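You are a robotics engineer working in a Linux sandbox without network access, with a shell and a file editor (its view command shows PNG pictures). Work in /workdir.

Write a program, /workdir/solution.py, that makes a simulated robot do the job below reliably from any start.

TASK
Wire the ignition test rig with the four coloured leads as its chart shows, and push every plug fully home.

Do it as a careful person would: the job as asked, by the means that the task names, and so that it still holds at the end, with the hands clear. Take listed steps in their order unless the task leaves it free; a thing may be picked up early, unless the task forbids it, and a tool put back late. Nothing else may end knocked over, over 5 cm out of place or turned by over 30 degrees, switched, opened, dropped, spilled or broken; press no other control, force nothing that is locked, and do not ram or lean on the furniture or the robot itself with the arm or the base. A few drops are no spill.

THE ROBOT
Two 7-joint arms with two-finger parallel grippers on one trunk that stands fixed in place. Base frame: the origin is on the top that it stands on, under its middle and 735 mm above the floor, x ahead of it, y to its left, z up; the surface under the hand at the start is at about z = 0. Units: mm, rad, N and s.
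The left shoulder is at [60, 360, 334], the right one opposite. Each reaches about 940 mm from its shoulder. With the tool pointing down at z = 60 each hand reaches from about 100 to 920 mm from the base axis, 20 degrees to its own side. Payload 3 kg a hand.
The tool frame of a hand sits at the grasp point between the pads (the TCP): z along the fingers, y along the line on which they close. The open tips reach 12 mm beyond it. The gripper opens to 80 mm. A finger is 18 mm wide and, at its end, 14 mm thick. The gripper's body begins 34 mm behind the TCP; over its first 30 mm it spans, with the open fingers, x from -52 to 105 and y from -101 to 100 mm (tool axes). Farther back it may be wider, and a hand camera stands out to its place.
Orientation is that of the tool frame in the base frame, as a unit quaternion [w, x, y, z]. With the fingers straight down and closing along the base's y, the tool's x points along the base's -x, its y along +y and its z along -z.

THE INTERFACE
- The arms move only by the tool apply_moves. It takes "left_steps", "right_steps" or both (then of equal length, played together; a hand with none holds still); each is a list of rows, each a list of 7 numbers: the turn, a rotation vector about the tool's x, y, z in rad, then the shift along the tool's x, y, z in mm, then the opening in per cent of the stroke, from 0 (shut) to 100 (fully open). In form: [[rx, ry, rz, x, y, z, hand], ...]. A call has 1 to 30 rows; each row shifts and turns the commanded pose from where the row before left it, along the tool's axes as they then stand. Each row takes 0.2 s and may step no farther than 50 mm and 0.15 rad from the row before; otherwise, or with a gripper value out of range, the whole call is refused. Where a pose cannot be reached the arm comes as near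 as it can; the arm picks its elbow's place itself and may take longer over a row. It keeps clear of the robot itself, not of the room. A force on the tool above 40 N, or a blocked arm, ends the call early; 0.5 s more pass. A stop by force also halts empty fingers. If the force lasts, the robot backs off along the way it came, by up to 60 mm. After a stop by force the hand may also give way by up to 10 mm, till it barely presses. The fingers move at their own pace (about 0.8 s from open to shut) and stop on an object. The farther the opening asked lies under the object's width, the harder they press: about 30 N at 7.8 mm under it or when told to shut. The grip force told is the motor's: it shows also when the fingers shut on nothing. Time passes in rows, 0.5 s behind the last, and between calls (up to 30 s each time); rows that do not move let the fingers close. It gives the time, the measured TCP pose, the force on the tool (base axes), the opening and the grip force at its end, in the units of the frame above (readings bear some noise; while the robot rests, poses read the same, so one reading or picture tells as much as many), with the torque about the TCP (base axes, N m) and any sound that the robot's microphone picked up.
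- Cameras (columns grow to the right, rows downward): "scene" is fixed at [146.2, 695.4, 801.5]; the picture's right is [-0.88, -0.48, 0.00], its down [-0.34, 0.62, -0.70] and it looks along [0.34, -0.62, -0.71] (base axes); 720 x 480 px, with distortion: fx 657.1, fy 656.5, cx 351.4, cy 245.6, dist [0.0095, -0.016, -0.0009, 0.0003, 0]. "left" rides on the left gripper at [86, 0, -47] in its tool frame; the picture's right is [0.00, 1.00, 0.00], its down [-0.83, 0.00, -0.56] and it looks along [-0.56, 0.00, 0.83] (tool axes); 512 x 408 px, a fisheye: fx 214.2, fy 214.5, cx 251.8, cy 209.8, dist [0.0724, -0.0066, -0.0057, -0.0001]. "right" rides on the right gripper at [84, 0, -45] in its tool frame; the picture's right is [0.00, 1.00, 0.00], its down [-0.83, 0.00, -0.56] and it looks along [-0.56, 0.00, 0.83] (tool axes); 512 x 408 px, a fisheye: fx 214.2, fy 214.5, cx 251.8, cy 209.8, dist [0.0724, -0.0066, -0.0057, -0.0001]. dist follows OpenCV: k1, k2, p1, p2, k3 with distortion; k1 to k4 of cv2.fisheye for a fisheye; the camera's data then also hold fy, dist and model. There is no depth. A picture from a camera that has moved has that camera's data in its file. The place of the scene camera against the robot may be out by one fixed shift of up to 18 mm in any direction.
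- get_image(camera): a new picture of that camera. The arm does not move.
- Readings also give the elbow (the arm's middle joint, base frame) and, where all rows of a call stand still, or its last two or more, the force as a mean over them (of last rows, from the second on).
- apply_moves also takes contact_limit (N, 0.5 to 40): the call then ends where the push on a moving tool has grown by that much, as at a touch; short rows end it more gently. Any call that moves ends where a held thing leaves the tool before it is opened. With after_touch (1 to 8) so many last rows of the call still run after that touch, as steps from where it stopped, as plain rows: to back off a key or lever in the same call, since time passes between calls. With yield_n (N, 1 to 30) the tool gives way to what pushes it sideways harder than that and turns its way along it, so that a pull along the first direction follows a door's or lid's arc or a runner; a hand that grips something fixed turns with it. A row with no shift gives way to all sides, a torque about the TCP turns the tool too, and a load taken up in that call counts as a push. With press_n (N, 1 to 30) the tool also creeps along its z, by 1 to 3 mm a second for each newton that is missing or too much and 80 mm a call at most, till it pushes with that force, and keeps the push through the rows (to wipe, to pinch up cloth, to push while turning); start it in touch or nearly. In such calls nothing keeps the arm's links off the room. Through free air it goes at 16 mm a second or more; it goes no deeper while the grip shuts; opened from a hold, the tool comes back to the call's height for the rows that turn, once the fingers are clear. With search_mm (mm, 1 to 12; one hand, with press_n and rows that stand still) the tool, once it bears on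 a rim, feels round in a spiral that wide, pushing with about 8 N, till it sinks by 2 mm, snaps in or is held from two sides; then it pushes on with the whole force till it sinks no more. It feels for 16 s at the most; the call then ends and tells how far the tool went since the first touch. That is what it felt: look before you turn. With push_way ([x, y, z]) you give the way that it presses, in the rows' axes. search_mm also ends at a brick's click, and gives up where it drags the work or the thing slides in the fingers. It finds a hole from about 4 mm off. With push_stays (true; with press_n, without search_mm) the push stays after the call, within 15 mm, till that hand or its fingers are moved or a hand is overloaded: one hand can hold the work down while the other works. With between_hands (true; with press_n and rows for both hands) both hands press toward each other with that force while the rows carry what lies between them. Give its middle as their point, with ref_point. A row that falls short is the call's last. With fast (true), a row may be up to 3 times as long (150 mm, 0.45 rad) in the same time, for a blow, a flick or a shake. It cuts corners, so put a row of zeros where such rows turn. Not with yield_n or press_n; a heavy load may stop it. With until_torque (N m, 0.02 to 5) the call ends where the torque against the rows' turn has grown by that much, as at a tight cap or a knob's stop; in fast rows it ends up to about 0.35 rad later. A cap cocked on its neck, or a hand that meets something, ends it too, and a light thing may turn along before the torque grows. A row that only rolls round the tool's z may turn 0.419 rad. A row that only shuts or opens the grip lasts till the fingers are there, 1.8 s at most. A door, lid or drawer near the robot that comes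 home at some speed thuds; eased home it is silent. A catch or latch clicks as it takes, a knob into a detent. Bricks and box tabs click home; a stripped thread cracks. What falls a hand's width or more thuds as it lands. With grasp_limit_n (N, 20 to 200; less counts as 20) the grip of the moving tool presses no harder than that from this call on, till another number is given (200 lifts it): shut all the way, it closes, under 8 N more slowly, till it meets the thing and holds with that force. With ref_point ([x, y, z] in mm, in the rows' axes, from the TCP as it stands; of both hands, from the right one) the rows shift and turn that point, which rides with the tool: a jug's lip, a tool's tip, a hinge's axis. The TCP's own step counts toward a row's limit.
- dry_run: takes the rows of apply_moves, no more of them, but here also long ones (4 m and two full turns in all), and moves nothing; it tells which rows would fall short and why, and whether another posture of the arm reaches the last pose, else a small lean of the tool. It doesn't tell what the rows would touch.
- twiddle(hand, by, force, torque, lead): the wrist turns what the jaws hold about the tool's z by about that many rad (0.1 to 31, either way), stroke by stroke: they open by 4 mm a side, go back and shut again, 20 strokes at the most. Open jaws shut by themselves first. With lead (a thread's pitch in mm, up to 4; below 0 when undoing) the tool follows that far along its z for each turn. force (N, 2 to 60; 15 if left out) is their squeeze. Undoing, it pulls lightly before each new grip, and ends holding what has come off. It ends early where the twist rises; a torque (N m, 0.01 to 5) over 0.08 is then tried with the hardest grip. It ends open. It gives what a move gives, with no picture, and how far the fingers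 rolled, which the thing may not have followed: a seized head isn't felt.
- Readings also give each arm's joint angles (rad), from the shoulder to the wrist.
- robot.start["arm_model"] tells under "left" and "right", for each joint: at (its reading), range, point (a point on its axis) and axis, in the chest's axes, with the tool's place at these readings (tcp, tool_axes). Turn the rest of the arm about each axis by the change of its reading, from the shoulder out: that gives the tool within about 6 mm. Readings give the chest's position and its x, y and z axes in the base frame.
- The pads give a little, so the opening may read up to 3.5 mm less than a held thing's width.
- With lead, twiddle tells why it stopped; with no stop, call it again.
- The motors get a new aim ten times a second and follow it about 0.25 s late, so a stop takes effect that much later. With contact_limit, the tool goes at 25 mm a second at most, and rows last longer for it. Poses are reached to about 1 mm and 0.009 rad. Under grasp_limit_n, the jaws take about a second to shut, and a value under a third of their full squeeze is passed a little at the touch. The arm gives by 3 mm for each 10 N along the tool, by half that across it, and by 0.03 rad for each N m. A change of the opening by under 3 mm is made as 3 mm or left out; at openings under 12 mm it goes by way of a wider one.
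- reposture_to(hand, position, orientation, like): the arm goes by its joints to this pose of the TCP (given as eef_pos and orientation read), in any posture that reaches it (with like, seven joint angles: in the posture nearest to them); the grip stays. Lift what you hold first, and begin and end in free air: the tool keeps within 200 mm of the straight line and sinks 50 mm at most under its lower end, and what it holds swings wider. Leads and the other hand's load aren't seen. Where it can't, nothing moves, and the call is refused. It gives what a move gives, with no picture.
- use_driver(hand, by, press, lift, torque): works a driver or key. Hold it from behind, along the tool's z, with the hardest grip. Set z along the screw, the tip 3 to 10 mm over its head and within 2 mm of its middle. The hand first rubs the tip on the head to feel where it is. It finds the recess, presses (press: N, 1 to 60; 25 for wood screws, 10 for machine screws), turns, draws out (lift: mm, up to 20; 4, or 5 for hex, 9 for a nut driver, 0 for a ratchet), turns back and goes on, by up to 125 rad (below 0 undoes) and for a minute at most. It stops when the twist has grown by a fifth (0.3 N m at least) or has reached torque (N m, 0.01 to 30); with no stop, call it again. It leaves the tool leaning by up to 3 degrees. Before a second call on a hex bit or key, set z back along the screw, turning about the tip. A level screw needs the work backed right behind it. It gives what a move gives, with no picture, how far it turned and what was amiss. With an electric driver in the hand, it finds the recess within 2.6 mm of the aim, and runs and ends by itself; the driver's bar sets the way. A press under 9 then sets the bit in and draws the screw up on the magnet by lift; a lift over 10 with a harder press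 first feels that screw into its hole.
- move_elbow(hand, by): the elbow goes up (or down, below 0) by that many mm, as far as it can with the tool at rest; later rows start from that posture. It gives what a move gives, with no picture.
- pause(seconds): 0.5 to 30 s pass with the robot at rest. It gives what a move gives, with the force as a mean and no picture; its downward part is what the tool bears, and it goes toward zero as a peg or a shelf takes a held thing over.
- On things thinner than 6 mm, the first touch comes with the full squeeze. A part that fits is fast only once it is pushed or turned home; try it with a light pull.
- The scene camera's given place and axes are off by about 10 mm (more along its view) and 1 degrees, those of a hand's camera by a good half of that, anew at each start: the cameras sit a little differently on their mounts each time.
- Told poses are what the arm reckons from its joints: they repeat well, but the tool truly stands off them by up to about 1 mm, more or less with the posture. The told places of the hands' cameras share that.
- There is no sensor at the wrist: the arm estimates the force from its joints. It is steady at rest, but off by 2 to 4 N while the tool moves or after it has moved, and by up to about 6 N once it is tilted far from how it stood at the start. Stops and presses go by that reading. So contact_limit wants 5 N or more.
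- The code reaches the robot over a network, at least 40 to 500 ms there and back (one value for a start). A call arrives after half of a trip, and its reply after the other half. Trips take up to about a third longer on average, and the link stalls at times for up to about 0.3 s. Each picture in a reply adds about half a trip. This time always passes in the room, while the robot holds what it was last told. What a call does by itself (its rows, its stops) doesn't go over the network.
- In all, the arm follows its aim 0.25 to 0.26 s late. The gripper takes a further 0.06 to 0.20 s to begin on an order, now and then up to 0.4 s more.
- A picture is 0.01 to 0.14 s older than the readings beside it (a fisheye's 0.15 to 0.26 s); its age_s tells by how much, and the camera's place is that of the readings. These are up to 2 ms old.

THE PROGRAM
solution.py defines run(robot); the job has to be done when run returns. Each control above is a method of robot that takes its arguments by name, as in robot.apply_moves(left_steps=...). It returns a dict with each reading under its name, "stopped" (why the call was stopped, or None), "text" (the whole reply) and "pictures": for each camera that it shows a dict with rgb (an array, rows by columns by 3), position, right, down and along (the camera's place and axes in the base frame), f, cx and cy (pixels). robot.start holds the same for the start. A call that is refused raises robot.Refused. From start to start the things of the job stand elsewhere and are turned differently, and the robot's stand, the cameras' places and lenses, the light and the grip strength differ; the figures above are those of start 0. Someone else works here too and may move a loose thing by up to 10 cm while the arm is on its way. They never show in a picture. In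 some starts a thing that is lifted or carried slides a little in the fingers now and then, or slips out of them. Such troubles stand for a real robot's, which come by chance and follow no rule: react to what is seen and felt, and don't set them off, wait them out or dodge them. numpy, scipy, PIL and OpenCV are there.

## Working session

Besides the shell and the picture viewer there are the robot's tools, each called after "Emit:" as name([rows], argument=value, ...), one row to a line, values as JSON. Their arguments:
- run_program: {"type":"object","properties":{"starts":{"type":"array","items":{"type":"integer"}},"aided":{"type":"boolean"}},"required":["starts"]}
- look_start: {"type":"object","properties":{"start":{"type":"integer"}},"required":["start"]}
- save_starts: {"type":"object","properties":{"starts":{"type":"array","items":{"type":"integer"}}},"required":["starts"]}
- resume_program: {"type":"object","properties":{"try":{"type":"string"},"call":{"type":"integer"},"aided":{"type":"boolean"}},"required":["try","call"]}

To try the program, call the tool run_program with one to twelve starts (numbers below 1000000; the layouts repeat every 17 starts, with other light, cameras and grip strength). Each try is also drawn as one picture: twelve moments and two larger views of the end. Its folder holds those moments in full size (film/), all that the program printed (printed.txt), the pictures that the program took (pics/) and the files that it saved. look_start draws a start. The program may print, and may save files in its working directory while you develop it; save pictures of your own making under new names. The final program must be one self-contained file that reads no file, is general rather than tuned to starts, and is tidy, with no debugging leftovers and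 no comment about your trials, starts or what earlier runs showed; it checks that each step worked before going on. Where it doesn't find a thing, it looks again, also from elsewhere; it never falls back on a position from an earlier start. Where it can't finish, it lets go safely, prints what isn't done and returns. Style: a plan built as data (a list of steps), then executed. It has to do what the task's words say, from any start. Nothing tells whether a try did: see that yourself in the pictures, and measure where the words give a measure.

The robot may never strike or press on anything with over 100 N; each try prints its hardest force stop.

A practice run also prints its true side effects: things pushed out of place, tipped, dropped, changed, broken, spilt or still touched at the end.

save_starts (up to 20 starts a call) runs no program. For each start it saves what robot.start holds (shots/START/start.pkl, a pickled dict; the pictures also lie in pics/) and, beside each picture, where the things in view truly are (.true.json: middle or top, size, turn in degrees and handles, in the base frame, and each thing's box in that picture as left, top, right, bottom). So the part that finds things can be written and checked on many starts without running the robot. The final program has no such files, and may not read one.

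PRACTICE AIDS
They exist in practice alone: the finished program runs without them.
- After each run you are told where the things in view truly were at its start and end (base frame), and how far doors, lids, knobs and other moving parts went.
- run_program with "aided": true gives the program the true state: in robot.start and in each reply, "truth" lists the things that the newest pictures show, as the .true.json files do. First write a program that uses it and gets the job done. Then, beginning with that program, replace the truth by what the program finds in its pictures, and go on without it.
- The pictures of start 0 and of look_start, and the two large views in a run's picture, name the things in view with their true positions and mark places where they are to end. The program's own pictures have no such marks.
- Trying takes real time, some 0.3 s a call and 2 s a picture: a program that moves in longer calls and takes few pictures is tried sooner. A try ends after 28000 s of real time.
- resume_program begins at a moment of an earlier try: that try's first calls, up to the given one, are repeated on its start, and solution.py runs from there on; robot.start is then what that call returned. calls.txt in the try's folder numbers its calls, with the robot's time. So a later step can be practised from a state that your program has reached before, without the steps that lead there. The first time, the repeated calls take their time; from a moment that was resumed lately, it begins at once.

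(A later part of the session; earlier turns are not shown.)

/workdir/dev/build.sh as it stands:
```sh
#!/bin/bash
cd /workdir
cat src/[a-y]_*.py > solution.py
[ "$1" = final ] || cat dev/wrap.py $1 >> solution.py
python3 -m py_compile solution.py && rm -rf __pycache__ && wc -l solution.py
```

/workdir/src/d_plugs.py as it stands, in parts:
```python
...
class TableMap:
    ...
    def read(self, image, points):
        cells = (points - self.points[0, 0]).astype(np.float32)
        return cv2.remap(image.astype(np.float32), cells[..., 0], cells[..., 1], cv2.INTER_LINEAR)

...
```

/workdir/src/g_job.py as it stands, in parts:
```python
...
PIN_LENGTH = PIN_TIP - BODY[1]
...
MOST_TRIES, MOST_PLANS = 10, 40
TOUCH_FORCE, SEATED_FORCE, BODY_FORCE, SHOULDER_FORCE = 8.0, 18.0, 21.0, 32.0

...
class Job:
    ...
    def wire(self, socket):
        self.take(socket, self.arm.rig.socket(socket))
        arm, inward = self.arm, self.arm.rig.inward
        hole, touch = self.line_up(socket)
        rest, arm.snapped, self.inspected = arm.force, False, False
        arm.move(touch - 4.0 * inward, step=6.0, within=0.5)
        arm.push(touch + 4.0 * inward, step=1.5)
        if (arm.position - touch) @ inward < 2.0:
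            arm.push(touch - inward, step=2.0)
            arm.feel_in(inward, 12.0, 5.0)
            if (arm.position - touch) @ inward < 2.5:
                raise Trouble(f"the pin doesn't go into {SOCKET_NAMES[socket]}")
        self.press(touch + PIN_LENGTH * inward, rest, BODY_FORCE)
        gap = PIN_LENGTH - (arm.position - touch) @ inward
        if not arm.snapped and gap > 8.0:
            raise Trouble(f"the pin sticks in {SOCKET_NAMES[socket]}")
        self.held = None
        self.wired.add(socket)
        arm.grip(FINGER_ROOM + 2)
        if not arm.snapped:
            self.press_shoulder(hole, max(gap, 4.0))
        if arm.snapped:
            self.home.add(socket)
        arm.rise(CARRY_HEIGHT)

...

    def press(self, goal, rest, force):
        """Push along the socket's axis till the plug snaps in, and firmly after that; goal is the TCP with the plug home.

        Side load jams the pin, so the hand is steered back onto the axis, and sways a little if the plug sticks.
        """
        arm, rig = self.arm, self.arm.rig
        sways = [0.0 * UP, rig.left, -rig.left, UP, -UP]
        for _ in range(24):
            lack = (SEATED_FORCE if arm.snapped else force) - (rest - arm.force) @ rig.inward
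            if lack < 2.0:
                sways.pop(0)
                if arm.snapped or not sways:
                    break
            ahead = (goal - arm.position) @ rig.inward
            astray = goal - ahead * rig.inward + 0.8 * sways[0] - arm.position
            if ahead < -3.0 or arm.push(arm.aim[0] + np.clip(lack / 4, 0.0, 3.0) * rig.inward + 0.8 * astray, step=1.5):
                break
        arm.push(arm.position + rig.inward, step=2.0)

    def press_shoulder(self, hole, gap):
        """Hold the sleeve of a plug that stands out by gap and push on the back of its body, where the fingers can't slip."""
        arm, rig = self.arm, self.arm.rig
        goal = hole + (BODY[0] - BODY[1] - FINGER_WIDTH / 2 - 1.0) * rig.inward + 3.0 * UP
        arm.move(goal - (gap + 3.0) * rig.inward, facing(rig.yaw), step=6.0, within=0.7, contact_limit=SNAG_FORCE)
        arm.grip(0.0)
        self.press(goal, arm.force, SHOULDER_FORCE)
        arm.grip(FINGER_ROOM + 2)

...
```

View /workdir/runs/009_start0/film.png

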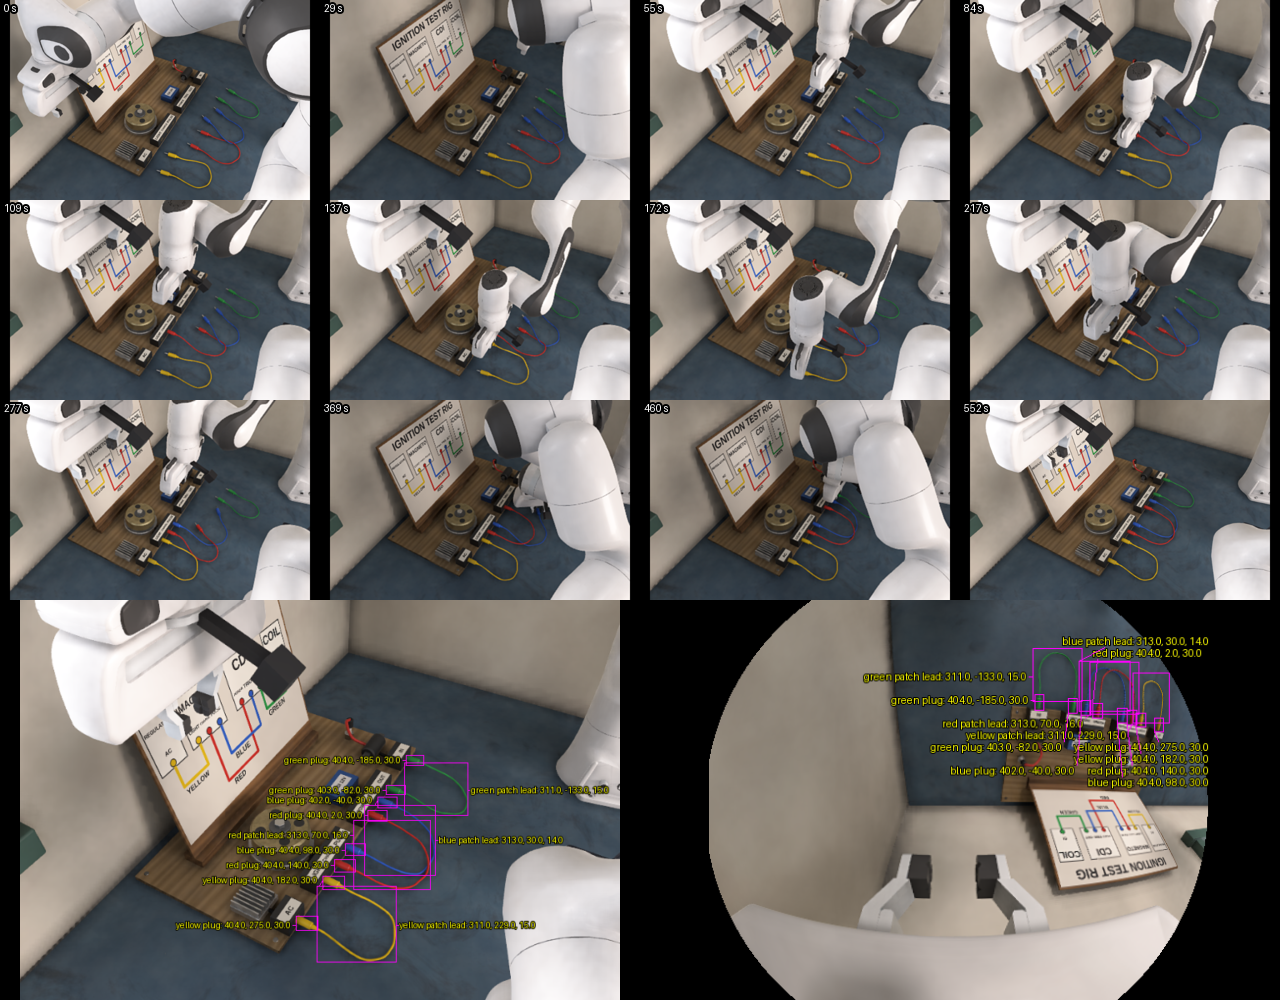

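```bash
cd /workdir && awk '/> wire 5/,/> wire 6/' runs/009_start0/log.txt | grep -v "fit " | awk '/< line_up/,0' | cut -c1-170; echo; awk '/> wire 6/,/> wire 7/' runs/009_start1/log.txt | grep -v "fit " | awk '/< line_up/,0' | cut -c1-170; echo;  awk '/> wire 1/,/> wire 2/' runs/009_start1/log.txt | grep -v "fit " | awk '/< line_up/,0' | cut -c1-170
```

```text
[211 383s] < line_up ([414.76 -40.29  30.  ], [383.21 -40.89  37.81])
[211 383s] held [[ -2.54   0.59   7.91] [-31.55   0.66   7.81]] [[ 4.73  0.   -2.42] [ 4.83  0.   -0.07]]
[212 385s]      apply l (380.30, -41.30, 38.00) F (-1.40, -0.10, -1.40) w 11.40 j [ 0.4  0.5  0.5  2.3 -0.6  0.4  1.3] 
[213 386s]      apply l (379.60, -40.20, 37.70) F (-1.50, 0.10, -1.10) w 11.40 j [ 0.4  0.5  0.5  2.3 -0.6  0.4  1.3] 
[214 388s]      apply l (386.90, -41.00, 37.20) F (-1.90, 0.20, -1.50) w 11.40 j [ 0.4  0.5  0.5  2.3 -0.6  0.4  1.3] 
[214 388s] > press [398.21 -40.92  37.81] [-1.3  0.4 -0.2] 21.00
[215 390s]      apply l (388.80, -40.90, 37.50) F (-5.70, 1.40, -2.80) w 11.40 j [ 0.4  0.6  0.5  2.3 -0.6  0.4  1.3] 
[216 391s]      apply l (390.10, -40.90, 37.40) F (-8.60, 2.40, -2.00) w 11.40 j [ 0.4  0.6  0.5  2.3 -0.6  0.4  1.3] 
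[217 393s]      apply l (393.00, -40.80, 37.60) F (-7.90, 1.30, -4.70) w 11.40 j [ 0.3  0.6  0.5  2.3 -0.6  0.4  1.3] 
[218 395s]      apply l (393.80, -40.80, 37.70) F (-12.80, 3.30, -2.80) w 11.40 j [ 0.3  0.6  0.5  2.3 -0.6  0.4  1.3] 
[219 396s]      apply l (395.00, -40.80, 37.50) F (-16.60, 3.80, -1.60) w 11.40 j [ 0.3  0.6  0.5  2.3 -0.6  0.4  1.3] 
[220 397s]      apply l (395.50, -40.90, 37.50) F (-19.90, 3.00, -1.10) w 11.40 j [ 0.3  0.6  0.5  2.3 -0.6  0.4  1.3] 
[221 398s]      apply l (395.50, -40.90, 37.50) F (-19.20, 2.30, -2.90) w 11.40 j [ 0.3  0.6  0.5  2.3 -0.6  0.4  1.3] 
[222 400s]      apply l (396.70, -40.60, 37.40) F (-17.90, 1.90, -3.30) w 11.40 j [ 0.3  0.6  0.5  2.3 -0.6  0.4  1.3] 
[223 401s]      apply l (398.30, -40.90, 37.60) F (-18.10, 3.50, -3.50) w 11.40 j [ 0.3  0.6  0.5  2.2 -0.6  0.5  1.3] 
[223 401s]      TEXT heard: snap
[224 403s]      apply l (398.20, -40.90, 37.40) F (-4.80, 1.20, -2.90) w 11.40 j [ 0.4  0.6  0.5  2.3 -0.6  0.4  1.3] 
[225 404s]      apply l (399.80, -41.40, 38.20) F (-1.80, -0.40, -1.20) w 24.40 j [ 0.3  0.6  0.5  2.2 -0.6  0.4  1.3] 
[226 406s]      apply l (399.30, -41.10, 63.90) F (-0.60, 1.00, -1.10) w 24.40 j [ 0.3  0.5  0.5  2.3 -0.5  0.5  1.2] 
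[226 406s] > wire 6

[246 443s] < line_up ([415.45 -82.08  30.  ], [385.25 -81.73  37.47])
[246 443s] held [[ -1.21  -0.3    7.41] [-30.21  -0.37   7.47]] [[ 1.25  0.   -1.78] [ 1.34  0.    0.49]]
[247 445s]      apply l (380.20, -81.40, 36.90) F (-0.90, 0.60, -3.30) w 11.00 j [ 0.5  0.6  0.4  2.2 -0.5  0.5  1.3] 
[248 446s]      apply l (381.30, -82.20, 37.80) F (-0.90, 0.80, -2.00) w 11.00 j [ 0.5  0.6  0.4  2.2 -0.5  0.5  1.3] 
[249 448s]      apply l (388.00, -81.70, 37.80) F (-4.20, 1.20, 2.60) w 11.00 j [ 0.5  0.6  0.4  2.2 -0.5  0.5  1.3] 
[249 448s] > press [400.25 -81.72  37.47] [ 1.2 -2.  -0.6] 21.00
[250 450s]      apply l (389.70, -81.60, 37.90) F (-6.20, 2.30, 2.50) w 11.00 j [ 0.5  0.6  0.4  2.2 -0.5  0.5  1.3] 
[251 452s]      apply l (391.90, -81.70, 37.80) F (-7.60, 1.70, 3.20) w 11.00 j [ 0.5  0.6  0.4  2.2 -0.5  0.5  1.3] 
[252 453s]      apply l (393.30, -81.80, 37.80) F (-11.60, 1.90, 4.90) w 11.00 j [ 0.5  0.6  0.4  2.2 -0.5  0.5  1.3] 
[253 455s]      apply l (393.80, -81.40, 37.70) F (-15.20, 1.70, 7.30) w 11.00 j [ 0.5  0.6  0.4  2.2 -0.5  0.5  1.3] 
[254 456s]      apply l (394.50, -81.60, 37.50) F (-17.20, 3.50, 8.60) w 11.00 j [ 0.5  0.6  0.4  2.2 -0.5  0.5  1.3] 
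[255 457s]      apply l (394.60, -81.60, 37.50) F (-17.30, 3.50, 8.40) w 11.00 j [ 0.5  0.6  0.4  2.2 -0.5  0.5  1.3] 
[256 458s]      apply l (394.60, -81.60, 37.50) F (-19.20, 4.30, 9.00) w 11.00 j [ 0.5  0.6  0.4  2.2 -0.5  0.5  1.3] 
[257 460s]      apply l (394.60, -81.60, 37.40) F (-19.20, 4.10, 9.10) w 11.00 j [ 0.5  0.6  0.4  2.2 -0.5  0.5  1.3] 
[258 461s]      apply l (394.60, -81.60, 37.40) F (-19.10, 4.20, 9.00) w 11.00 j [ 0.5  0.6  0.4  2.2 -0.5  0.5  1.3] 
[259 462s]      apply l (397.00, -81.90, 37.60) F (-15.40, 4.30, 5.90) w 11.00 j [ 0.5  0.6  0.4  2.1 -0.5  0.5  1.3] 
[259 462s]      TEXT heard: snap
[260 464s]      apply l (397.00, -81.80, 37.60) F (-2.20, -1.90, -0.70) w 11.00 j [ 0.5  0.6  0.4  2.2 -0.5  0.5  1.3] 
[261 465s]      apply l (397.90, -81.30, 37.60) F (0.20, -0.80, -0.50) w 24.00 j [ 0.5  0.6  0.4  2.1 -0.5  0.5  1.3] 
[262 467s]      apply l (398.00, -81.50, 64.20) F (-1.00, -1.50, -2.30) w 24.00 j [ 0.4  0.5  0.5  2.2 -0.5  0.5  1.2] 
[262 467s] > wire 7

[75 136s] < line_up ([415.85 182.96  30.  ], [385.94 182.09  37.82])
[75 136s] held [[ -0.92   0.88   7.65] [-29.91   0.81   7.82]] [[ 1.74  0.   -2.36] [ 1.8   0.   -0.46]]
[76 138s]      apply r (380.60, 181.70, 37.40) F (0.80, 0.80, 0.50) w 11.00 j [ 0.8  0.7  0.2  1.9 -0.3  0.6  1.2] 
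[77 139s]      apply r (381.60, 182.20, 38.50) F (0.90, 0.10, -0.20) w 11.00 j [ 0.8  0.7  0.2  1.9 -0.3  0.6  1.2] 
[78 141s]      apply r (388.90, 182.60, 37.60) F (-3.40, -1.70, 1.90) w 11.00 j [ 0.8  0.7  0.2  1.8 -0.3  0.6  1.2] 
[78 141s] > press [400.94 182.12  37.82] [ 0.5  0.4 -0.1] 21.00
[79 143s]      apply r (392.10, 182.30, 37.90) F (-2.60, -0.10, 1.40) w 11.00 j [ 0.8  0.7  0.2  1.8 -0.3  0.6  1.2] 
[80 144s]      apply r (393.30, 182.20, 38.00) F (-6.10, -2.00, 2.60) w 11.00 j [ 0.8  0.7  0.2  1.8 -0.3  0.6  1.2] 
[81 146s]      apply r (394.10, 182.40, 37.80) F (-10.30, -1.70, 3.00) w 11.00 j [ 0.8  0.7  0.2  1.8 -0.3  0.6  1.2] 
[82 147s]      apply r (395.10, 182.20, 38.00) F (-14.10, -1.90, 2.80) w 11.00 j [ 0.8  0.7  0.2  1.8 -0.3  0.6  1.2] 
[83 149s]      apply r (399.10, 182.40, 37.80) F (-10.10, -0.70, 0.40) w 11.00 j [ 0.8  0.7  0.2  1.8 -0.3  0.6  1.2] 
[83 149s]      TEXT heard: snap
[84 150s]      apply r (399.10, 182.40, 37.80) F (-13.10, -0.70, 1.00) w 11.00 j [ 0.8  0.7  0.2  1.8 -0.3  0.6  1.2] 
[85 151s]      apply r (399.10, 182.40, 37.80) F (-15.40, -2.50, 2.00) w 11.00 j [ 0.8  0.7  0.2  1.8 -0.3  0.6  1.2] 
[86 153s]      apply r (399.10, 182.40, 37.80) F (-18.00, -1.90, 2.20) w 11.00 j [ 0.8  0.7  0.2  1.8 -0.3  0.6  1.2] 
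[87 154s]      apply r (399.10, 182.50, 37.80) F (-5.50, -2.70, 0.20) w 11.00 j [ 0.8  0.7  0.2  1.8 -0.3  0.6  1.2] 
[88 156s]      apply r (399.00, 182.40, 37.70) F (0.20, 0.40, -1.00) w 24.00 j [ 0.8  0.7  0.2  1.8 -0.3  0.6  1.2] 
[89 158s]      apply r (400.00, 182.90, 64.00) F (-0.40, 0.80, -0.20) w 24.00 j [ 0.8  0.7  0.2  1.8 -0.3  0.6  1.2] 
[89 158s] > wire 2
```

```bash
cd /workdir && python3 - <<'E'
p='src/g_job.py'; s=open(p).read()
s=s.replace("TOUCH_FORCE, SEATED_FORCE, BODY_FORCE, SHOULDER_FORCE = 8.0, 18.0, 21.0, 32.0","TOUCH_FORCE, BODY_FORCE, SEATED_FORCE, SHOULDER_FORCE = 8.0, 21.0, 26.0, 34.0")
s=s.replace("""        self.press(touch + PIN_LENGTH * inward, rest, BODY_FORCE)
""","""        self.press(touch + PIN_LENGTH * inward, rest, BODY_FORCE, 0.0)
""")
s=s.replace("""        if not arm.snapped:
            self.press_shoulder(hole, max(gap, 4.0))
""","""        self.press_shoulder(hole, 2.0 if arm.snapped else max(gap, 4.0))
""")
s=s.replace("""    def press(self, goal, rest, force):
        \"\"\"Push along the socket's axis till the plug snaps in, and firmly after that; goal is the TCP with the plug home.
""","""    def press(self, goal, rest, force, snapped_force):
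        \"\"\"Push along the socket's axis with one force till the plug snaps in, then with another; goal is the TCP at home.
""")
s=s.replace("""            lack = (SEATED_FORCE if arm.snapped else force) - (rest - arm.force) @ rig.inward
            if lack < 2.0:
                sways.pop(0)
                if arm.snapped or not sways:
                    break
""","""            lack = (snapped_force if arm.snapped else force) - (rest - arm.force) @ rig.inward
            if lack < 2.0:
                sways.pop(0)
                if arm.snapped or not sways:
                    break
""")
s=s.replace("self.press(goal, arm.force, SHOULDER_FORCE)","self.press(goal, arm.force, SHOULDER_FORCE, SEATED_FORCE)")
open(p,'w').write(s)
E
dev/build.sh
cat > dev/sum.sh <<'E'
#!/bin/bash
# sum.sh RUNPREFIX: one line per event
for d in /workdir/runs/$1_start*; do echo "== $(basename $d)"; grep -E "> (wire|set_aside|seat|pull_clear|inspect)|! (take|wire|seat|set_aside|inspect|let_go|survey|calibrate|park)|heard|< gap|STOP|Traceback" $d/log.txt | sed -E 's/ +TEXT heard: / /; s/\[([0-9]+) [0-9]+s\]/\1/; s/ +apply.*STOP/ STOP/; s/< gap/g/' | cut -c1-90 | uniq | tr '\n' ';' | sed 's/; */; /g'; echo; done
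E
chmod +x dev/sum.sh; dev/sum.sh 009
```

```text
1133 solution.py
== 009_start0
32 > wire 2; 50 STOP stopped in row 5 (right hand): it sank and bears again, or is held from two sides; ; 53 snap; 58 > wire 1; 61 ! take the leads have shifted; 61 ! wire the leads have shifted; 62 > wire 1; 83 snap; 89 > wire 0; 113 snap; 119 > wire 3; 143 snap; 150 > wire 4; 153 ! take the leads have shifted; 153 ! wire the leads have shifted; 154 > wire 4; 189 snap; 192 > wire 5; 223 snap; 226 > wire 6; 253 snap; 258 > wire 7; 284 snap; 289 > inspect; 292 g 1.43; 292 g 0.38; 294 g -0.59; 294 g 1.80; 296 g -0.28; 296 g 0.92; 300 g -0.96; 300 g -0.69; 
== 009_start1
32 > wire 0; 53 snap; 59 > wire 1; 83 snap; 89 > wire 2; 114 snap; 120 > wire 3; 146 snap; 151 > wire 4; 179 snap; 182 > wire 5; 224 snap; 229 > wire 6; 259 snap; 262 > wire 7; 289 snap; 292 > inspect; 295 g 1.99; 295 g 1.59; 297 g 0.19; 297 g 2.13; 299 g 0.02; 299 g 0.80; 303 g 0.07; 303 g 0.19; 
== 009_start2
32 > wire 4; 67 snap; 70 > wire 2; 93 STOP stopped in row 5 (right hand): it sank and bears again, or is held from two sides; ; 96 snap; 102 > wire 1; 126 snap; 132 > wire 0; 157 snap; 163 > set_aside 3 <b [355.   55.9   6. ] 0.0 0.0>; 182 > wire 5; 222 snap; 225 > wire 6; 228 ! take the leads have shifted; 228 ! wire the leads have shifted; 229 > wire 6; 255 snap; 258 > wire 7; 282 snap; 286 > wire 3; 310 snap; 316 > inspect; 319 g 2.34; 319 g 0.97; 321 g 1.52; 321 g 1.36; 323 g -0.06; 323 g 0.96; 327 g -0.38; 327 g -0.31; 
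== 009_start3
32 > wire 2; 53 snap; 59 > wire 1; 84 snap; 89 > wire 0; 113 snap; 119 > wire 3; 143 snap; 149 > wire 4; 188 snap; 191 > wire 5; 227 snap; 230 > wire 6; 270 snap; 273 > wire 7; 315 snap; 321 > inspect; 324 g 0.88; 324 g 0.52; 326 g 0.41; 326 g 2.15; 328 g 0.63; 328 g 1.24; 332 g -0.33; 332 g -0.04; 
== 009_start4
32 > wire 0; 56 snap; 60 > wire 2; 84 snap; 91 > set_aside 4 <r [355.1  43.6   6. ] -0.0 0.0>; 110 > wire 1; 134 snap; 139 > wire 3; 163 snap; 168 > wire 5; 202 snap; 205 > wire 6; 239 snap; 242 > wire 7; 267 snap; 272 > wire 4; 313 snap; 316 > inspect; 319 g 1.04; 319 g 0.74; 321 g 0.16; 321 g 1.13; 323 g 0.21; 323 g 0.97; 327 g -0.51; 327 g -0.41; 
== 009_start5
32 > wire 0; 53 snap; 58 > wire 2; 83 snap; 88 > wire 3; 112 snap; 117 > wire 4; 143 snap; 146 > wire 5; 170 STOP stopped in row 5 (left hand): it sank and bears again, or is held from two sides; ; 175 snap; 180 > wire 6; 219 snap; 222 > wire 7; 246 snap; 252 > wire 1; 277 snap; 282 > inspect; 285 g 0.09; 285 g 0.32; 287 g 0.21; 287 g 1.11; 289 g 1.89; 289 g 0.73; 293 g 1.09; 293 g 0.10; 
```

Emit:
run_program(starts=[6,7,8,9,10,11], aided=true)

```text
start 6: the program ran to its end; ended at 830 s after 391 calls; force stops 0; side effects: none; picture: runs/010_start6/film.png
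truly, at the start (base frame, mm): yellow patch lead middle [203.0, 219.0, 3.0]; yellow plug middle [297.0, 258.0, 6.0], turned -88.0 degrees; yellow plug middle [299.0, 186.0, 6.0], turned -88.0 degrees; red patch lead middle [180.0, 124.0, 3.0]; red plug middle [281.0, 138.0, 6.0], turned -103.0 degrees; red plug middle [264.0, 68.0, 6.0], turned -103.0 degrees; blue patch lead middle [205.0, -88.0, 3.0]; blue plug middle [271.0, -11.0, 6.0], turned -61.0 degrees; blue plug middle [306.0, -75.0, 6.0], turned -61.0 degrees; green patch lead middle [200.0, -202.0, 3.0]; green plug middle [284.0, -144.0, 6.0], turned -76.0 degrees; green plug middle [301.0, -214.0, 6.0], turned -76.0 degrees
truly, at the end (base frame, mm): yellow patch lead middle [261.0, 229.0, 14.0]; yellow plug middle [354.0, 275.0, 30.0], turned -90.0 degrees; yellow plug middle [354.0, 182.0, 30.0], turned -91.0 degrees; red patch lead middle [263.0, 72.0, 14.0]; red plug middle [354.0, 140.0, 30.0], turned -90.0 degrees; red plug middle [354.0, 2.0, 30.0], turned -90.0 degrees; blue patch lead middle [263.0, 28.0, 16.0]; blue plug middle [354.0, 98.0, 30.0], turned -90.0 degrees; blue plug middle [354.0, -40.0, 30.0], turned -90.0 degrees; green patch lead middle [261.0, -134.0, 15.0]; green plug middle [354.0, -82.0, 30.0], turned -90.0 degrees; green plug middle [354.0, -185.0, 30.0], turned -90.0 degrees
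planning again: the right hand was stopped in row 14 (right hand): the arm was blocked; the commanded pose is now the measured one
all plugs are home

start 7: the program ran to its end; ended at 775 s after 406 calls; force stops 0; side effects: none; picture: runs/010_start7/film.png
truly, at the start (base frame, mm): yellow patch lead middle [220.0, 254.0, 3.0]; yellow plug middle [320.0, 275.0, 6.0], turned -99.0 degrees; yellow plug middle [308.0, 204.0, 6.0], turned -99.0 degrees; red patch lead middle [265.0, 142.0, 3.0]; red plug middle [367.0, 138.0, 6.0], turned -113.0 degrees; red plug middle [338.0, 72.0, 6.0], turned -113.0 degrees; blue patch lead middle [237.0, -7.0, 3.0]; blue plug middle [338.0, -6.0, 6.0], turned -110.0 degrees; blue plug middle [314.0, -73.0, 6.0], turned -110.0 degrees; green patch lead middle [252.0, -215.0, 3.0]; green plug middle [339.0, -162.0, 6.0], turned -80.0 degrees; green plug middle [352.0, -233.0, 6.0], turned -80.0 degrees
truly, at the end (base frame, mm): yellow patch lead middle [310.0, 229.0, 14.0]; yellow plug middle [403.0, 275.0, 30.0], turned -90.0 degrees; yellow plug middle [404.0, 182.0, 30.0], turned -91.0 degrees; red patch lead middle [313.0, 71.0, 14.0]; red plug middle [404.0, 140.0, 30.0], turned -90.0 degrees; red plug middle [404.0, 2.0, 30.0], turned -89.0 degrees; blue patch lead middle [313.0, 28.0, 16.0]; blue plug middle [404.0, 98.0, 30.0], turned -90.0 degrees; blue plug middle [404.0, -40.0, 30.0], turned -90.0 degrees; green patch lead middle [311.0, -134.0, 15.0]; green plug middle [404.0, -82.0, 30.0], turned -90.0 degrees; green plug middle [404.0, -186.0, 30.0], turned -89.0 degrees
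all plugs are home

start 8: the program ran to its end; ended at 792 s after 398 calls; force stops 0; side effects: none; picture: runs/010_start8/film.png
truly, at the start (base frame, mm): yellow patch lead middle [263.0, 305.0, 3.0]; yellow plug middle [361.0, 278.0, 6.0], turned -126.0 degrees; yellow plug middle [319.0, 220.0, 6.0], turned -126.0 degrees; red patch lead middle [276.0, 105.0, 3.0]; red plug middle [371.0, 143.0, 6.0], turned -89.0 degrees; red plug middle [371.0, 71.0, 6.0], turned -89.0 degrees; blue patch lead middle [239.0, -70.0, 3.0]; blue plug middle [312.0, 1.0, 6.0], turned -66.0 degrees; blue plug middle [340.0, -66.0, 6.0], turned -66.0 degrees; green patch lead middle [258.0, -133.0, 4.0]; green plug middle [359.0, -130.0, 6.0], turned -108.0 degrees; green plug middle [336.0, -198.0, 6.0], turned -109.0 degrees
truly, at the end (base frame, mm): yellow patch lead middle [311.0, 229.0, 14.0]; yellow plug middle [404.0, 275.0, 30.0], turned -90.0 degrees; yellow plug middle [404.0, 182.0, 30.0], turned -90.0 degrees; red patch lead middle [314.0, 71.0, 14.0]; red plug middle [404.0, 140.0, 30.0], turned -90.0 degrees; red plug middle [404.0, 2.0, 30.0], turned -90.0 degrees; blue patch lead middle [315.0, 20.0, 14.0]; blue plug middle [404.0, 98.0, 30.0], turned -90.0 degrees; blue plug middle [404.0, -40.0, 30.0], turned -90.0 degrees; green patch lead middle [321.0, -107.0, 17.0]; green plug middle [404.0, -82.0, 30.0], turned -90.0 degrees; green plug middle [404.0, -185.0, 30.0], turned -90.0 degrees
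planning again: the leads have shifted
planning again: the leads have shifted
all plugs are home

start 9: the program ran to its end; ended at 701 s after 372 calls; force stops 0; side effects: none; picture: runs/010_start9/film.png
truly, at the start (base frame, mm): yellow patch lead middle [267.0, 272.0, 3.0]; yellow plug middle [365.0, 295.0, 6.0], turned -98.0 degrees; yellow plug middle [355.0, 223.0, 6.0], turned -98.0 degrees; red patch lead middle [217.0, 117.0, 3.0]; red plug middle [313.0, 151.0, 6.0], turned -91.0 degrees; red plug middle [311.0, 79.0, 6.0], turned -91.0 degrees; blue patch lead middle [269.0, -12.0, 3.0]; blue plug middle [353.0, 44.0, 6.0], turned -77.0 degrees; blue plug middle [369.0, -27.0, 6.0], turned -77.0 degrees; green patch lead middle [265.0, -173.0, 3.0]; green plug middle [338.0, -102.0, 6.0], turned -66.0 degrees; green plug middle [367.0, -168.0, 6.0], turned -66.0 degrees
truly, at the end (base frame, mm): yellow patch lead middle [311.0, 229.0, 14.0]; yellow plug middle [404.0, 275.0, 30.0], turned -91.0 degrees; yellow plug middle [404.0, 182.0, 30.0], turned -90.0 degrees; red patch lead middle [313.0, 71.0, 15.0]; red plug middle [404.0, 140.0, 30.0], turned -90.0 degrees; red plug middle [404.0, 2.0, 30.0], turned -90.0 degrees; blue patch lead middle [314.0, 29.0, 14.0]; blue plug middle [404.0, 98.0, 30.0], turned -90.0 degrees; blue plug middle [404.0, -40.0, 30.0], turned -90.0 degrees; green patch lead middle [311.0, -134.0, 14.0]; green plug middle [404.0, -82.0, 29.0], turned -89.0 degrees; green plug middle [404.0, -185.0, 30.0], turned -90.0 degrees
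all plugs are home

start 10: the program ran to its end; ended at 770 s after 375 calls; force stops 0; side effects: none; picture: runs/010_start10/film.png
truly, at the start (base frame, mm): yellow patch lead middle [246.0, 294.0, 3.0]; yellow plug middle [348.0, 294.0, 6.0], turned -111.0 degrees; yellow plug middle [322.0, 227.0, 6.0], turned -111.0 degrees; red patch lead middle [230.0, 172.0, 3.0]; red plug middle [331.0, 167.0, 6.0], turned -113.0 degrees; red plug middle [303.0, 101.0, 6.0], turned -113.0 degrees; blue patch lead middle [263.0, -11.0, 3.0]; blue plug middle [367.0, 3.0, 6.0], turned -94.0 degrees; blue plug middle [346.0, -48.0, 6.0], turned -93.0 degrees; green patch lead middle [244.0, -125.0, 3.0]; green plug middle [346.0, -128.0, 6.0], turned -111.0 degrees; green plug middle [319.0, -193.0, 6.0], turned -112.0 degrees
truly, at the end (base frame, mm): yellow patch lead middle [311.0, 228.0, 14.0]; yellow plug middle [404.0, 275.0, 30.0], turned -90.0 degrees; yellow plug middle [404.0, 182.0, 30.0], turned -90.0 degrees; red patch lead middle [313.0, 72.0, 14.0]; red plug middle [404.0, 140.0, 30.0], turned -90.0 degrees; red plug middle [404.0, 2.0, 30.0], turned -90.0 degrees; blue patch lead middle [313.0, 28.0, 16.0]; blue plug middle [404.0, 98.0, 30.0], turned -90.0 degrees; blue plug middle [404.0, -40.0, 30.0], turned -90.0 degrees; green patch lead middle [311.0, -133.0, 15.0]; green plug middle [404.0, -82.0, 30.0], turned -90.0 degrees; green plug middle [404.0, -185.0, 30.0], turned -90.0 degrees
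all plugs are home

start 11: the program ran to its end; ended at 1045 s after 470 calls; force stops 0; side effects: none; picture: runs/010_start11/film.png
truly, at the start (base frame, mm): yellow patch lead middle [220.0, 166.0, 3.0]; yellow plug middle [318.0, 195.0, 6.0], turned -94.0 degrees; yellow plug middle [312.0, 124.0, 6.0], turned -94.0 degrees; red patch lead middle [269.0, 44.0, 3.0]; red plug middle [367.0, 70.0, 6.0], turned -96.0 degrees; red plug middle [359.0, -2.0, 6.0], turned -96.0 degrees; blue patch lead middle [270.0, -113.0, 4.0]; blue plug middle [371.0, -113.0, 6.0], turned -110.0 degrees; blue plug middle [346.0, -180.0, 6.0], turned -110.0 degrees; green patch lead middle [198.0, -138.0, 3.0]; green plug middle [300.0, -136.0, 6.0], turned -110.0 degrees; green plug middle [276.0, -204.0, 6.0], turned -110.0 degrees
truly, at the end (base frame, mm): yellow patch lead middle [311.0, 129.0, 14.0]; yellow plug middle [404.0, 175.0, 29.0], turned -91.0 degrees; yellow plug middle [404.0, 82.0, 30.0], turned -90.0 degrees; red patch lead middle [313.0, -29.0, 14.0]; red plug middle [404.0, 40.0, 30.0], turned -90.0 degrees; red plug middle [404.0, -98.0, 29.0], turned -89.0 degrees; blue patch lead middle [323.0, -98.0, 25.0]; blue plug middle [404.0, -2.0, 30.0], turned -89.0 degrees; blue plug middle [404.0, -140.0, 30.0], turned -90.0 degrees; green patch lead middle [312.0, -225.0, 16.0]; green plug middle [404.0, -182.0, 30.0], turned -90.0 degrees; green plug middle [404.0, -285.0, 30.0], turned -90.0 degrees
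planning again: the leads have shifted
planning again: the leads have shifted
planning again: the blue plug had to be pulled clear
planning again: the pin sticks in POWER
all plugs are home
```

```bash
cd /workdir && dev/sum.sh 010; awk '/blocked/{print NR}' runs/010_start6/log.txt | head -1 | xargs -I{} awk 'NR>={}-8 && NR<={}+12' runs/010_start6/log.txt | cut -c1-200
```

```text
== 010_start10
32 > set_aside 4 <r [355.4  57.8   6. ] 0.1 0.0>; 48 > wire 2; 72 snap; 84 > wire 1; 108 snap; 123 > wire 0; 148 snap; 161 > wire 3; 184 snap; 196 > wire 5; 233 snap; 237 > wire 6; 276 snap; 282 > wire 7; 305 snap; 319 > wire 4; 356 snap; 362 > inspect; 365 g 0.67; 365 g 0.52; 367 g -0.02; 367 g 0.84; 369 g 0.23; 369 g 0.84; 373 g 0.16; 373 g 0.50; 
== 010_start11
32 > set_aside 4 <r [355.3 -56.1   6. ] 0.1 0.0>; 48 > wire 2; 72 snap; 83 > wire 1; 108 snap; 121 > wire 0; 144 snap; 157 > wire 3; 182 snap; 193 > wire 7; 219 snap; 234 > set_aside 5 <b [355.3 -98.1   6. ] 0.1 0.0>; 237 ! take the leads have shifted; 237 ! set_aside the leads have shifted; 238 > set_aside 5 <b [ 354.2 -154.     6. ] -0.0 0.0>; 254 > set_aside 6 <g [ 354.1 -210.     6. ] -0.0 0.0>; 273 > wire 5; 276 ! take the leads have shifted; 276 ! wire the leads have shifted; 277 > wire 5; 279 > pull_clear <b [ 375.1 -263.3    6. ] -61.7 0.0> TableMap array {4:<r [356.1 -57.9   ; 285 ! take the blue plug had to be pulled clear; 285 ! wire the blue plug had to be pulled clear; 290 > wire 5; 328 snap; 333 > wire 6; 373 snap; 379 > wire 4; 402 STOP stopped in row 5 (left hand): it sank and bears again, or is held from two sides; ; 412 ! wire the pin sticks in POWER; 414 STOP stopped in row 9 (left hand): the force on the tool changed by as much as was ask; 419 > wire 4; 437 STOP stopped in row 5 (left hand): it sank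 and bears again, or is held from two sides; ; 455 snap; 459 > inspect; 462 g 0.22; 462 g 0.05; 464 g -0.02; 464 g 0.93; 466 g -0.05; 466 g 0.72; 468 g 0.71; 468 g 0.60; 
== 010_start6
32 > wire 0; 58 snap; 73 > wire 2; 97 snap; 110 > set_aside 4 <r [304.4  44.3   6. ] 0.0 0.0>; 129 > wire 3; 153 snap; 164 > wire 5; 168 STOP stopped in row 14 (right hand): the arm was blocked; the commanded pose is now th; 168 ! park the right hand was stopped in row 14 (right hand): the arm was blocked; the com; 168 ! take the right hand was stopped in row 14 (right hand): the arm was blocked; the com; 168 ! wire the right hand was stopped in row 14 (right hand): the arm was blocked; the com; 171 > wire 5; 201 snap | hardest press of base, trunk or arm so far: 42 N | stops so far: 1; 212 > wire 6; 242 snap | hardest press of base, trunk or arm so far: 42 N | stops so far: 1; 255 > wire 7; 280 snap | hardest press of base, trunk or arm so far: 42 N | stops so far: 1; 294 > wire 4; 324 snap | hardest press of base, trunk or arm so far: 42 N | stops so far: 1; 336 > wire 1; 362 snap | hardest press of base, trunk or arm so far: 42 N | stops so far: 1; 376 > inspect; 379 g -0.10; 379 g 0.23; 381 g 0.20; 381 g 0.97; 383 g -0.14; 383 g 0.59; 388 g 0.45; 388 g 0.35; 
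== 010_start7
36 > wire 0; 60 snap; 73 > wire 2; 101 snap; 114 > set_aside 4 <r [355.5  44.5   6. ] -0.0 0.0>; 137 > wire 1; 166 snap; 179 > wire 3; 207 snap; 220 > wire 5; 251 snap; 266 > wire 4; 302 snap; 306 > wire 6; 337 snap; 352 > wire 7; 381 snap; 393 > inspect; 396 g 0.58; 396 g 0.54; 398 g -0.41; 398 g 0.96; 400 g -0.40; 400 g 0.97; 404 g 1.13; 404 g -0.53; 
== 010_start8
32 > wire 2; 53 snap; 67 > wire 1; 92 snap; 104 > wire 0; 128 snap; 142 > set_aside 4 <r [354.8  43.5   6. ] 0.1 0.0>; 161 > wire 3; 185 snap; 199 > wire 4; 202 ! take the leads have shifted; 202 ! wire the leads have shifted; 203 > wire 4; 238 snap; 244 > wire 5; 284 snap; 289 > wire 6; 311 STOP stopped in row 5 (left hand): it sank and bears again, or is held from two sides; ; 333 snap; 337 > wire 7; 340 ! take the leads have shifted; 340 ! wire the leads have shifted; 341 > wire 7; 376 snap; 382 > inspect; 385 g 0.68; 385 g 0.81; 387 g 0.25; 387 g 1.02; 389 g 0.20; 389 g 0.87; 395 g 0.09; 395 g 0.31; 
== 010_start9
32 > wire 5; 68 snap; 72 > wire 7; 101 snap; 114 > wire 4; 154 snap; 159 > wire 3; 183 snap; 195 > wire 2; 220 snap; 232 > wire 1; 256 snap; 268 > wire 0; 296 snap; 311 > wire 6; 352 snap; 357 > inspect; 360 g 0.63; 360 g 0.43; 362 g 0.10; 362 g 0.95; 364 g 0.34; 364 g 1.09; 369 g 0.38; 369 g 0.04; 
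[164 345s] > wire 5
[164 345s] > take 5 [364.36 -39.74  30.  ]
[164 345s] > survey
[165 352s]      apply r (321.40, 98.90, 230.20) F (-0.20, 0.70, -2.70) w 23.70 j [ 0.9  0.1  0.2  2.3 -0.   0.8  1.1] 
[166 354s]      apply r (333.40, 65.50, 230.70) F (-1.70, 0.30, -2.40) w 23.70 j [ 0.8  0.   0.2  2.3 -0.   0.8  1. ] 
[167 354s]    picture right y[354,275,30]-1/91 y[302,185,6]-12/90 r[354,140,30]0/91 r[310,43,6]-14/90 b[354,98,30]-1/91 b[308,-67,6]-38/90 g[284,-144,6]14/90 g[301,-214,6]14/90
[167 354s] lying {1:<y [298.8 186.4   6. ] -12.0 0.0>, 4:<r [306.8  44.1   6. ] -14.0 0.0>, 5:<b [305.7 -65.7   6. ] -39.0 0.0>, 6:<g [ 279.7 -144.9    6. ] 15.0 0.0>, 7:<g [ 297.2 -216.5    6. ] 9.0 
[167 354s] > park right
[168 361s]      apply r (415.80, -335.60, 480.30) F (-0.30, 0.60, -0.90) w 23.70 j [ 0.5 -0.7 -0.3  2.3 -0.2  1.5  0.2] STOP stopped in row 14 (right hand): the arm was blocked; the commanded pose is 
[168 361s]      TEXT the right forearm leant on something, up to 43 N | hardest press of base, trunk or arm so far: 42 N | stops so far: 1
[168 361s] ! park the right hand was stopped in row 14 (right hand): the arm was blocked; the commanded pose is now the measured one
[168 361s] ! take the right hand was stopped in row 14 (right hand): the arm was blocked; the commanded pose is now the measured one
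[168 361s] ! wire the right hand was stopped in row 14 (right hand): the arm was blocked; the commanded pose is now the measured one
[168 361s] > let_go
[169 362s]      apply r (415.70, -335.50, 480.30) F (-0.30, 0.60, -0.90) w 23.70 j [ 0.5 -0.7 -0.3  2.3 -0.2  1.5  0.2] 
[169 362s]      TEXT hardest press of base, trunk or arm so far: 42 N | stops so far: 1
[169 362s] > make_plan
[169 362s] > survey
[170 366s]      apply r (333.20, 65.50, 229.70) F (-1.10, -1.50, -1.60) w 23.70 j [0.7 0.  0.3 2.3 0.  0.8 1. ] 
[170 366s]      TEXT hardest press of base, trunk or arm so far: 42 N | stops so far: 1
[171 366s]    picture right y[354,275,30]-1/91 y[302,185,6]-12/90 r[354,140,30]0/91 r[310,43,6]-14/90 b[354,98,30]-1/91 b[308,-67,6]-38/90 g[284,-144,6]14/90 g[301,-214,6]14/90
```

Emit:
run_program(starts=[12,13,14,15,16], aided=true)

```text
start 12: the program ran to its end; ended at 756 s after 381 calls; force stops 0; side effects: none; picture: runs/011_start12/film.png
truly, at the start (base frame, mm): yellow patch lead middle [270.0, 177.0, 3.0]; yellow plug middle [370.0, 160.0, 6.0], turned -120.0 degrees; yellow plug middle [334.0, 98.0, 6.0], turned -120.0 degrees; red patch lead middle [261.0, -36.0, 3.0]; red plug middle [333.0, 36.0, 6.0], turned -66.0 degrees; red plug middle [362.0, -30.0, 6.0], turned -66.0 degrees; blue patch lead middle [259.0, -154.0, 3.0]; blue plug middle [344.0, -100.0, 6.0], turned -80.0 degrees; blue plug middle [360.0, -170.0, 6.0], turned -76.0 degrees; green patch lead middle [235.0, -239.0, 4.0]; green plug middle [335.0, -223.0, 6.0], turned -98.0 degrees; green plug middle [321.0, -292.0, 6.0], turned -102.0 degrees
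truly, at the end (base frame, mm): yellow patch lead middle [311.0, 129.0, 14.0]; yellow plug middle [404.0, 175.0, 30.0], turned -90.0 degrees; yellow plug middle [404.0, 82.0, 30.0], turned -91.0 degrees; red patch lead middle [313.0, -29.0, 14.0]; red plug middle [404.0, 40.0, 30.0], turned -90.0 degrees; red plug middle [404.0, -98.0, 30.0], turned -90.0 degrees; blue patch lead middle [313.0, -72.0, 16.0]; blue plug middle [404.0, -2.0, 30.0], turned -90.0 degrees; blue plug middle [404.0, -140.0, 30.0], turned -89.0 degrees; green patch lead middle [311.0, -234.0, 15.0]; green plug middle [404.0, -182.0, 30.0], turned -90.0 degrees; green plug middle [404.0, -285.0, 30.0], turned -89.0 degrees
all plugs are home

start 13: the program ran to its end; ended at 689 s after 391 calls; force stops 0; side effects: none; picture: runs/011_start13/film.png
truly, at the start (base frame, mm): yellow patch lead middle [216.0, 211.0, 3.0]; yellow plug middle [308.0, 254.0, 6.0], turned -86.0 degrees; yellow plug middle [313.0, 183.0, 6.0], turned -86.0 degrees; red patch lead middle [259.0, 87.0, 3.0]; red plug middle [342.0, 147.0, 6.0], turned -75.0 degrees; red plug middle [360.0, 77.0, 6.0], turned -75.0 degrees; blue patch lead middle [257.0, -18.0, 3.0]; blue plug middle [353.0, 15.0, 6.0], turned -92.0 degrees; blue plug middle [351.0, -57.0, 6.0], turned -92.0 degrees; green patch lead middle [215.0, -157.0, 3.0]; green plug middle [302.0, -104.0, 6.0], turned -79.0 degrees; green plug middle [315.0, -175.0, 6.0], turned -79.0 degrees
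truly, at the end (base frame, mm): yellow patch lead middle [311.0, 229.0, 14.0]; yellow plug middle [404.0, 275.0, 30.0], turned -90.0 degrees; yellow plug middle [404.0, 182.0, 30.0], turned -91.0 degrees; red patch lead middle [313.0, 71.0, 14.0]; red plug middle [404.0, 140.0, 30.0], turned -90.0 degrees; red plug middle [404.0, 2.0, 30.0], turned -90.0 degrees; blue patch lead middle [313.0, 29.0, 16.0]; blue plug middle [404.0, 98.0, 30.0], turned -90.0 degrees; blue plug middle [404.0, -40.0, 30.0], turned -90.0 degrees; green patch lead middle [311.0, -134.0, 15.0]; green plug middle [404.0, -82.0, 30.0], turned -90.0 degrees; green plug middle [404.0, -185.0, 30.0], turned -90.0 degrees
all plugs are home

start 14: the program ran to its end; ended at 642 s after 351 calls; force stops 0; side effects: none; picture: runs/011_start14/film.png
truly, at the start (base frame, mm): yellow patch lead middle [214.0, 277.0, 3.0]; yellow plug middle [313.0, 255.0, 6.0], turned -123.0 degrees; yellow plug middle [273.0, 195.0, 6.0], turned -123.0 degrees; red patch lead middle [214.0, 128.0, 3.0]; red plug middle [315.0, 137.0, 6.0], turned -106.0 degrees; red plug middle [296.0, 68.0, 6.0], turned -106.0 degrees; blue patch lead middle [214.0, 4.0, 3.0]; blue plug middle [315.0, 7.0, 6.0], turned -109.0 degrees; blue plug middle [292.0, -61.0, 6.0], turned -109.0 degrees; green patch lead middle [215.0, -220.0, 3.0]; green plug middle [311.0, -186.0, 6.0], turned -91.0 degrees; green plug middle [310.0, -258.0, 6.0], turned -91.0 degrees
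truly, at the end (base frame, mm): yellow patch lead middle [261.0, 179.0, 15.0]; yellow plug middle [354.0, 225.0, 30.0], turned -91.0 degrees; yellow plug middle [354.0, 132.0, 30.0], turned -90.0 degrees; red patch lead middle [263.0, 22.0, 15.0]; red plug middle [354.0, 90.0, 30.0], turned -90.0 degrees; red plug middle [354.0, -48.0, 30.0], turned -90.0 degrees; blue patch lead middle [264.0, -21.0, 14.0]; blue plug middle [354.0, 48.0, 30.0], turned -91.0 degrees; blue plug middle [354.0, -90.0, 30.0], turned -90.0 degrees; green patch lead middle [261.0, -184.0, 14.0]; green plug middle [354.0, -132.0, 30.0], turned -90.0 degrees; green plug middle [354.0, -235.0, 30.0], turned -89.0 degrees
all plugs are home

start 15: the program ran to its end; ended at 713 s after 379 calls; force stops 0; side effects: none; picture: runs/011_start15/film.png
truly, at the start (base frame, mm): yellow patch lead middle [242.0, 243.0, 3.0]; yellow plug middle [342.0, 260.0, 6.0], turned -101.0 degrees; yellow plug middle [328.0, 189.0, 6.0], turned -101.0 degrees; red patch lead middle [256.0, 86.0, 3.0]; red plug middle [351.0, 142.0, 6.0], turned -75.0 degrees; red plug middle [347.0, 70.0, 6.0], turned -77.0 degrees; blue patch lead middle [266.0, 8.0, 3.0]; blue plug middle [357.0, -18.0, 6.0], turned -124.0 degrees; blue plug middle [335.0, -66.0, 6.0], turned -120.0 degrees; green patch lead middle [244.0, -238.0, 3.0]; green plug middle [295.0, -150.0, 6.0], turned -51.0 degrees; green plug middle [340.0, -206.0, 6.0], turned -51.0 degrees
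truly, at the end (base frame, mm): yellow patch lead middle [311.0, 229.0, 14.0]; yellow plug middle [404.0, 275.0, 30.0], turned -90.0 degrees; yellow plug middle [404.0, 182.0, 30.0], turned -91.0 degrees; red patch lead middle [313.0, 71.0, 15.0]; red plug middle [404.0, 140.0, 30.0], turned -90.0 degrees; red plug middle [404.0, 2.0, 30.0], turned -89.0 degrees; blue patch lead middle [314.0, 30.0, 14.0]; blue plug middle [404.0, 98.0, 30.0], turned -90.0 degrees; blue plug middle [404.0, -40.0, 30.0], turned -90.0 degrees; green patch lead middle [311.0, -134.0, 14.0]; green plug middle [404.0, -82.0, 30.0], turned -90.0 degrees; green plug middle [404.0, -185.0, 30.0], turned -89.0 degrees
all plugs are home

start 16: the program ran to its end; ended at 801 s after 393 calls; force stops 0; side effects: none; picture: runs/011_start16/film.png
truly, at the start (base frame, mm): yellow patch lead middle [261.0, 248.0, 3.0]; yellow plug middle [360.0, 270.0, 6.0], turned -98.0 degrees; yellow plug middle [350.0, 199.0, 6.0], turned -98.0 degrees; red patch lead middle [225.0, 112.0, 3.0]; red plug middle [317.0, 157.0, 6.0], turned -85.0 degrees; red plug middle [323.0, 85.0, 6.0], turned -85.0 degrees; blue patch lead middle [232.0, 12.0, 3.0]; blue plug middle [333.0, 6.0, 6.0], turned -114.0 degrees; blue plug middle [304.0, -60.0, 6.0], turned -114.0 degrees; green patch lead middle [276.0, -174.0, 3.0]; green plug middle [368.0, -131.0, 6.0], turned -86.0 degrees; green plug middle [373.0, -202.0, 6.0], turned -86.0 degrees
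truly, at the end (base frame, mm): yellow patch lead middle [311.0, 229.0, 14.0]; yellow plug middle [404.0, 275.0, 30.0], turned -90.0 degrees; yellow plug middle [404.0, 182.0, 30.0], turned -90.0 degrees; red patch lead middle [313.0, 72.0, 15.0]; red plug middle [404.0, 140.0, 30.0], turned -90.0 degrees; red plug middle [404.0, 2.0, 30.0], turned -90.0 degrees; blue patch lead middle [314.0, 29.0, 14.0]; blue plug middle [404.0, 98.0, 30.0], turned -90.0 degrees; blue plug middle [404.0, -40.0, 30.0], turned -90.0 degrees; green patch lead middle [311.0, -133.0, 14.0]; green plug middle [404.0, -82.0, 30.0], turned -90.0 degrees; green plug middle [404.0, -185.0, 30.0], turned -90.0 degrees
all plugs are home
```

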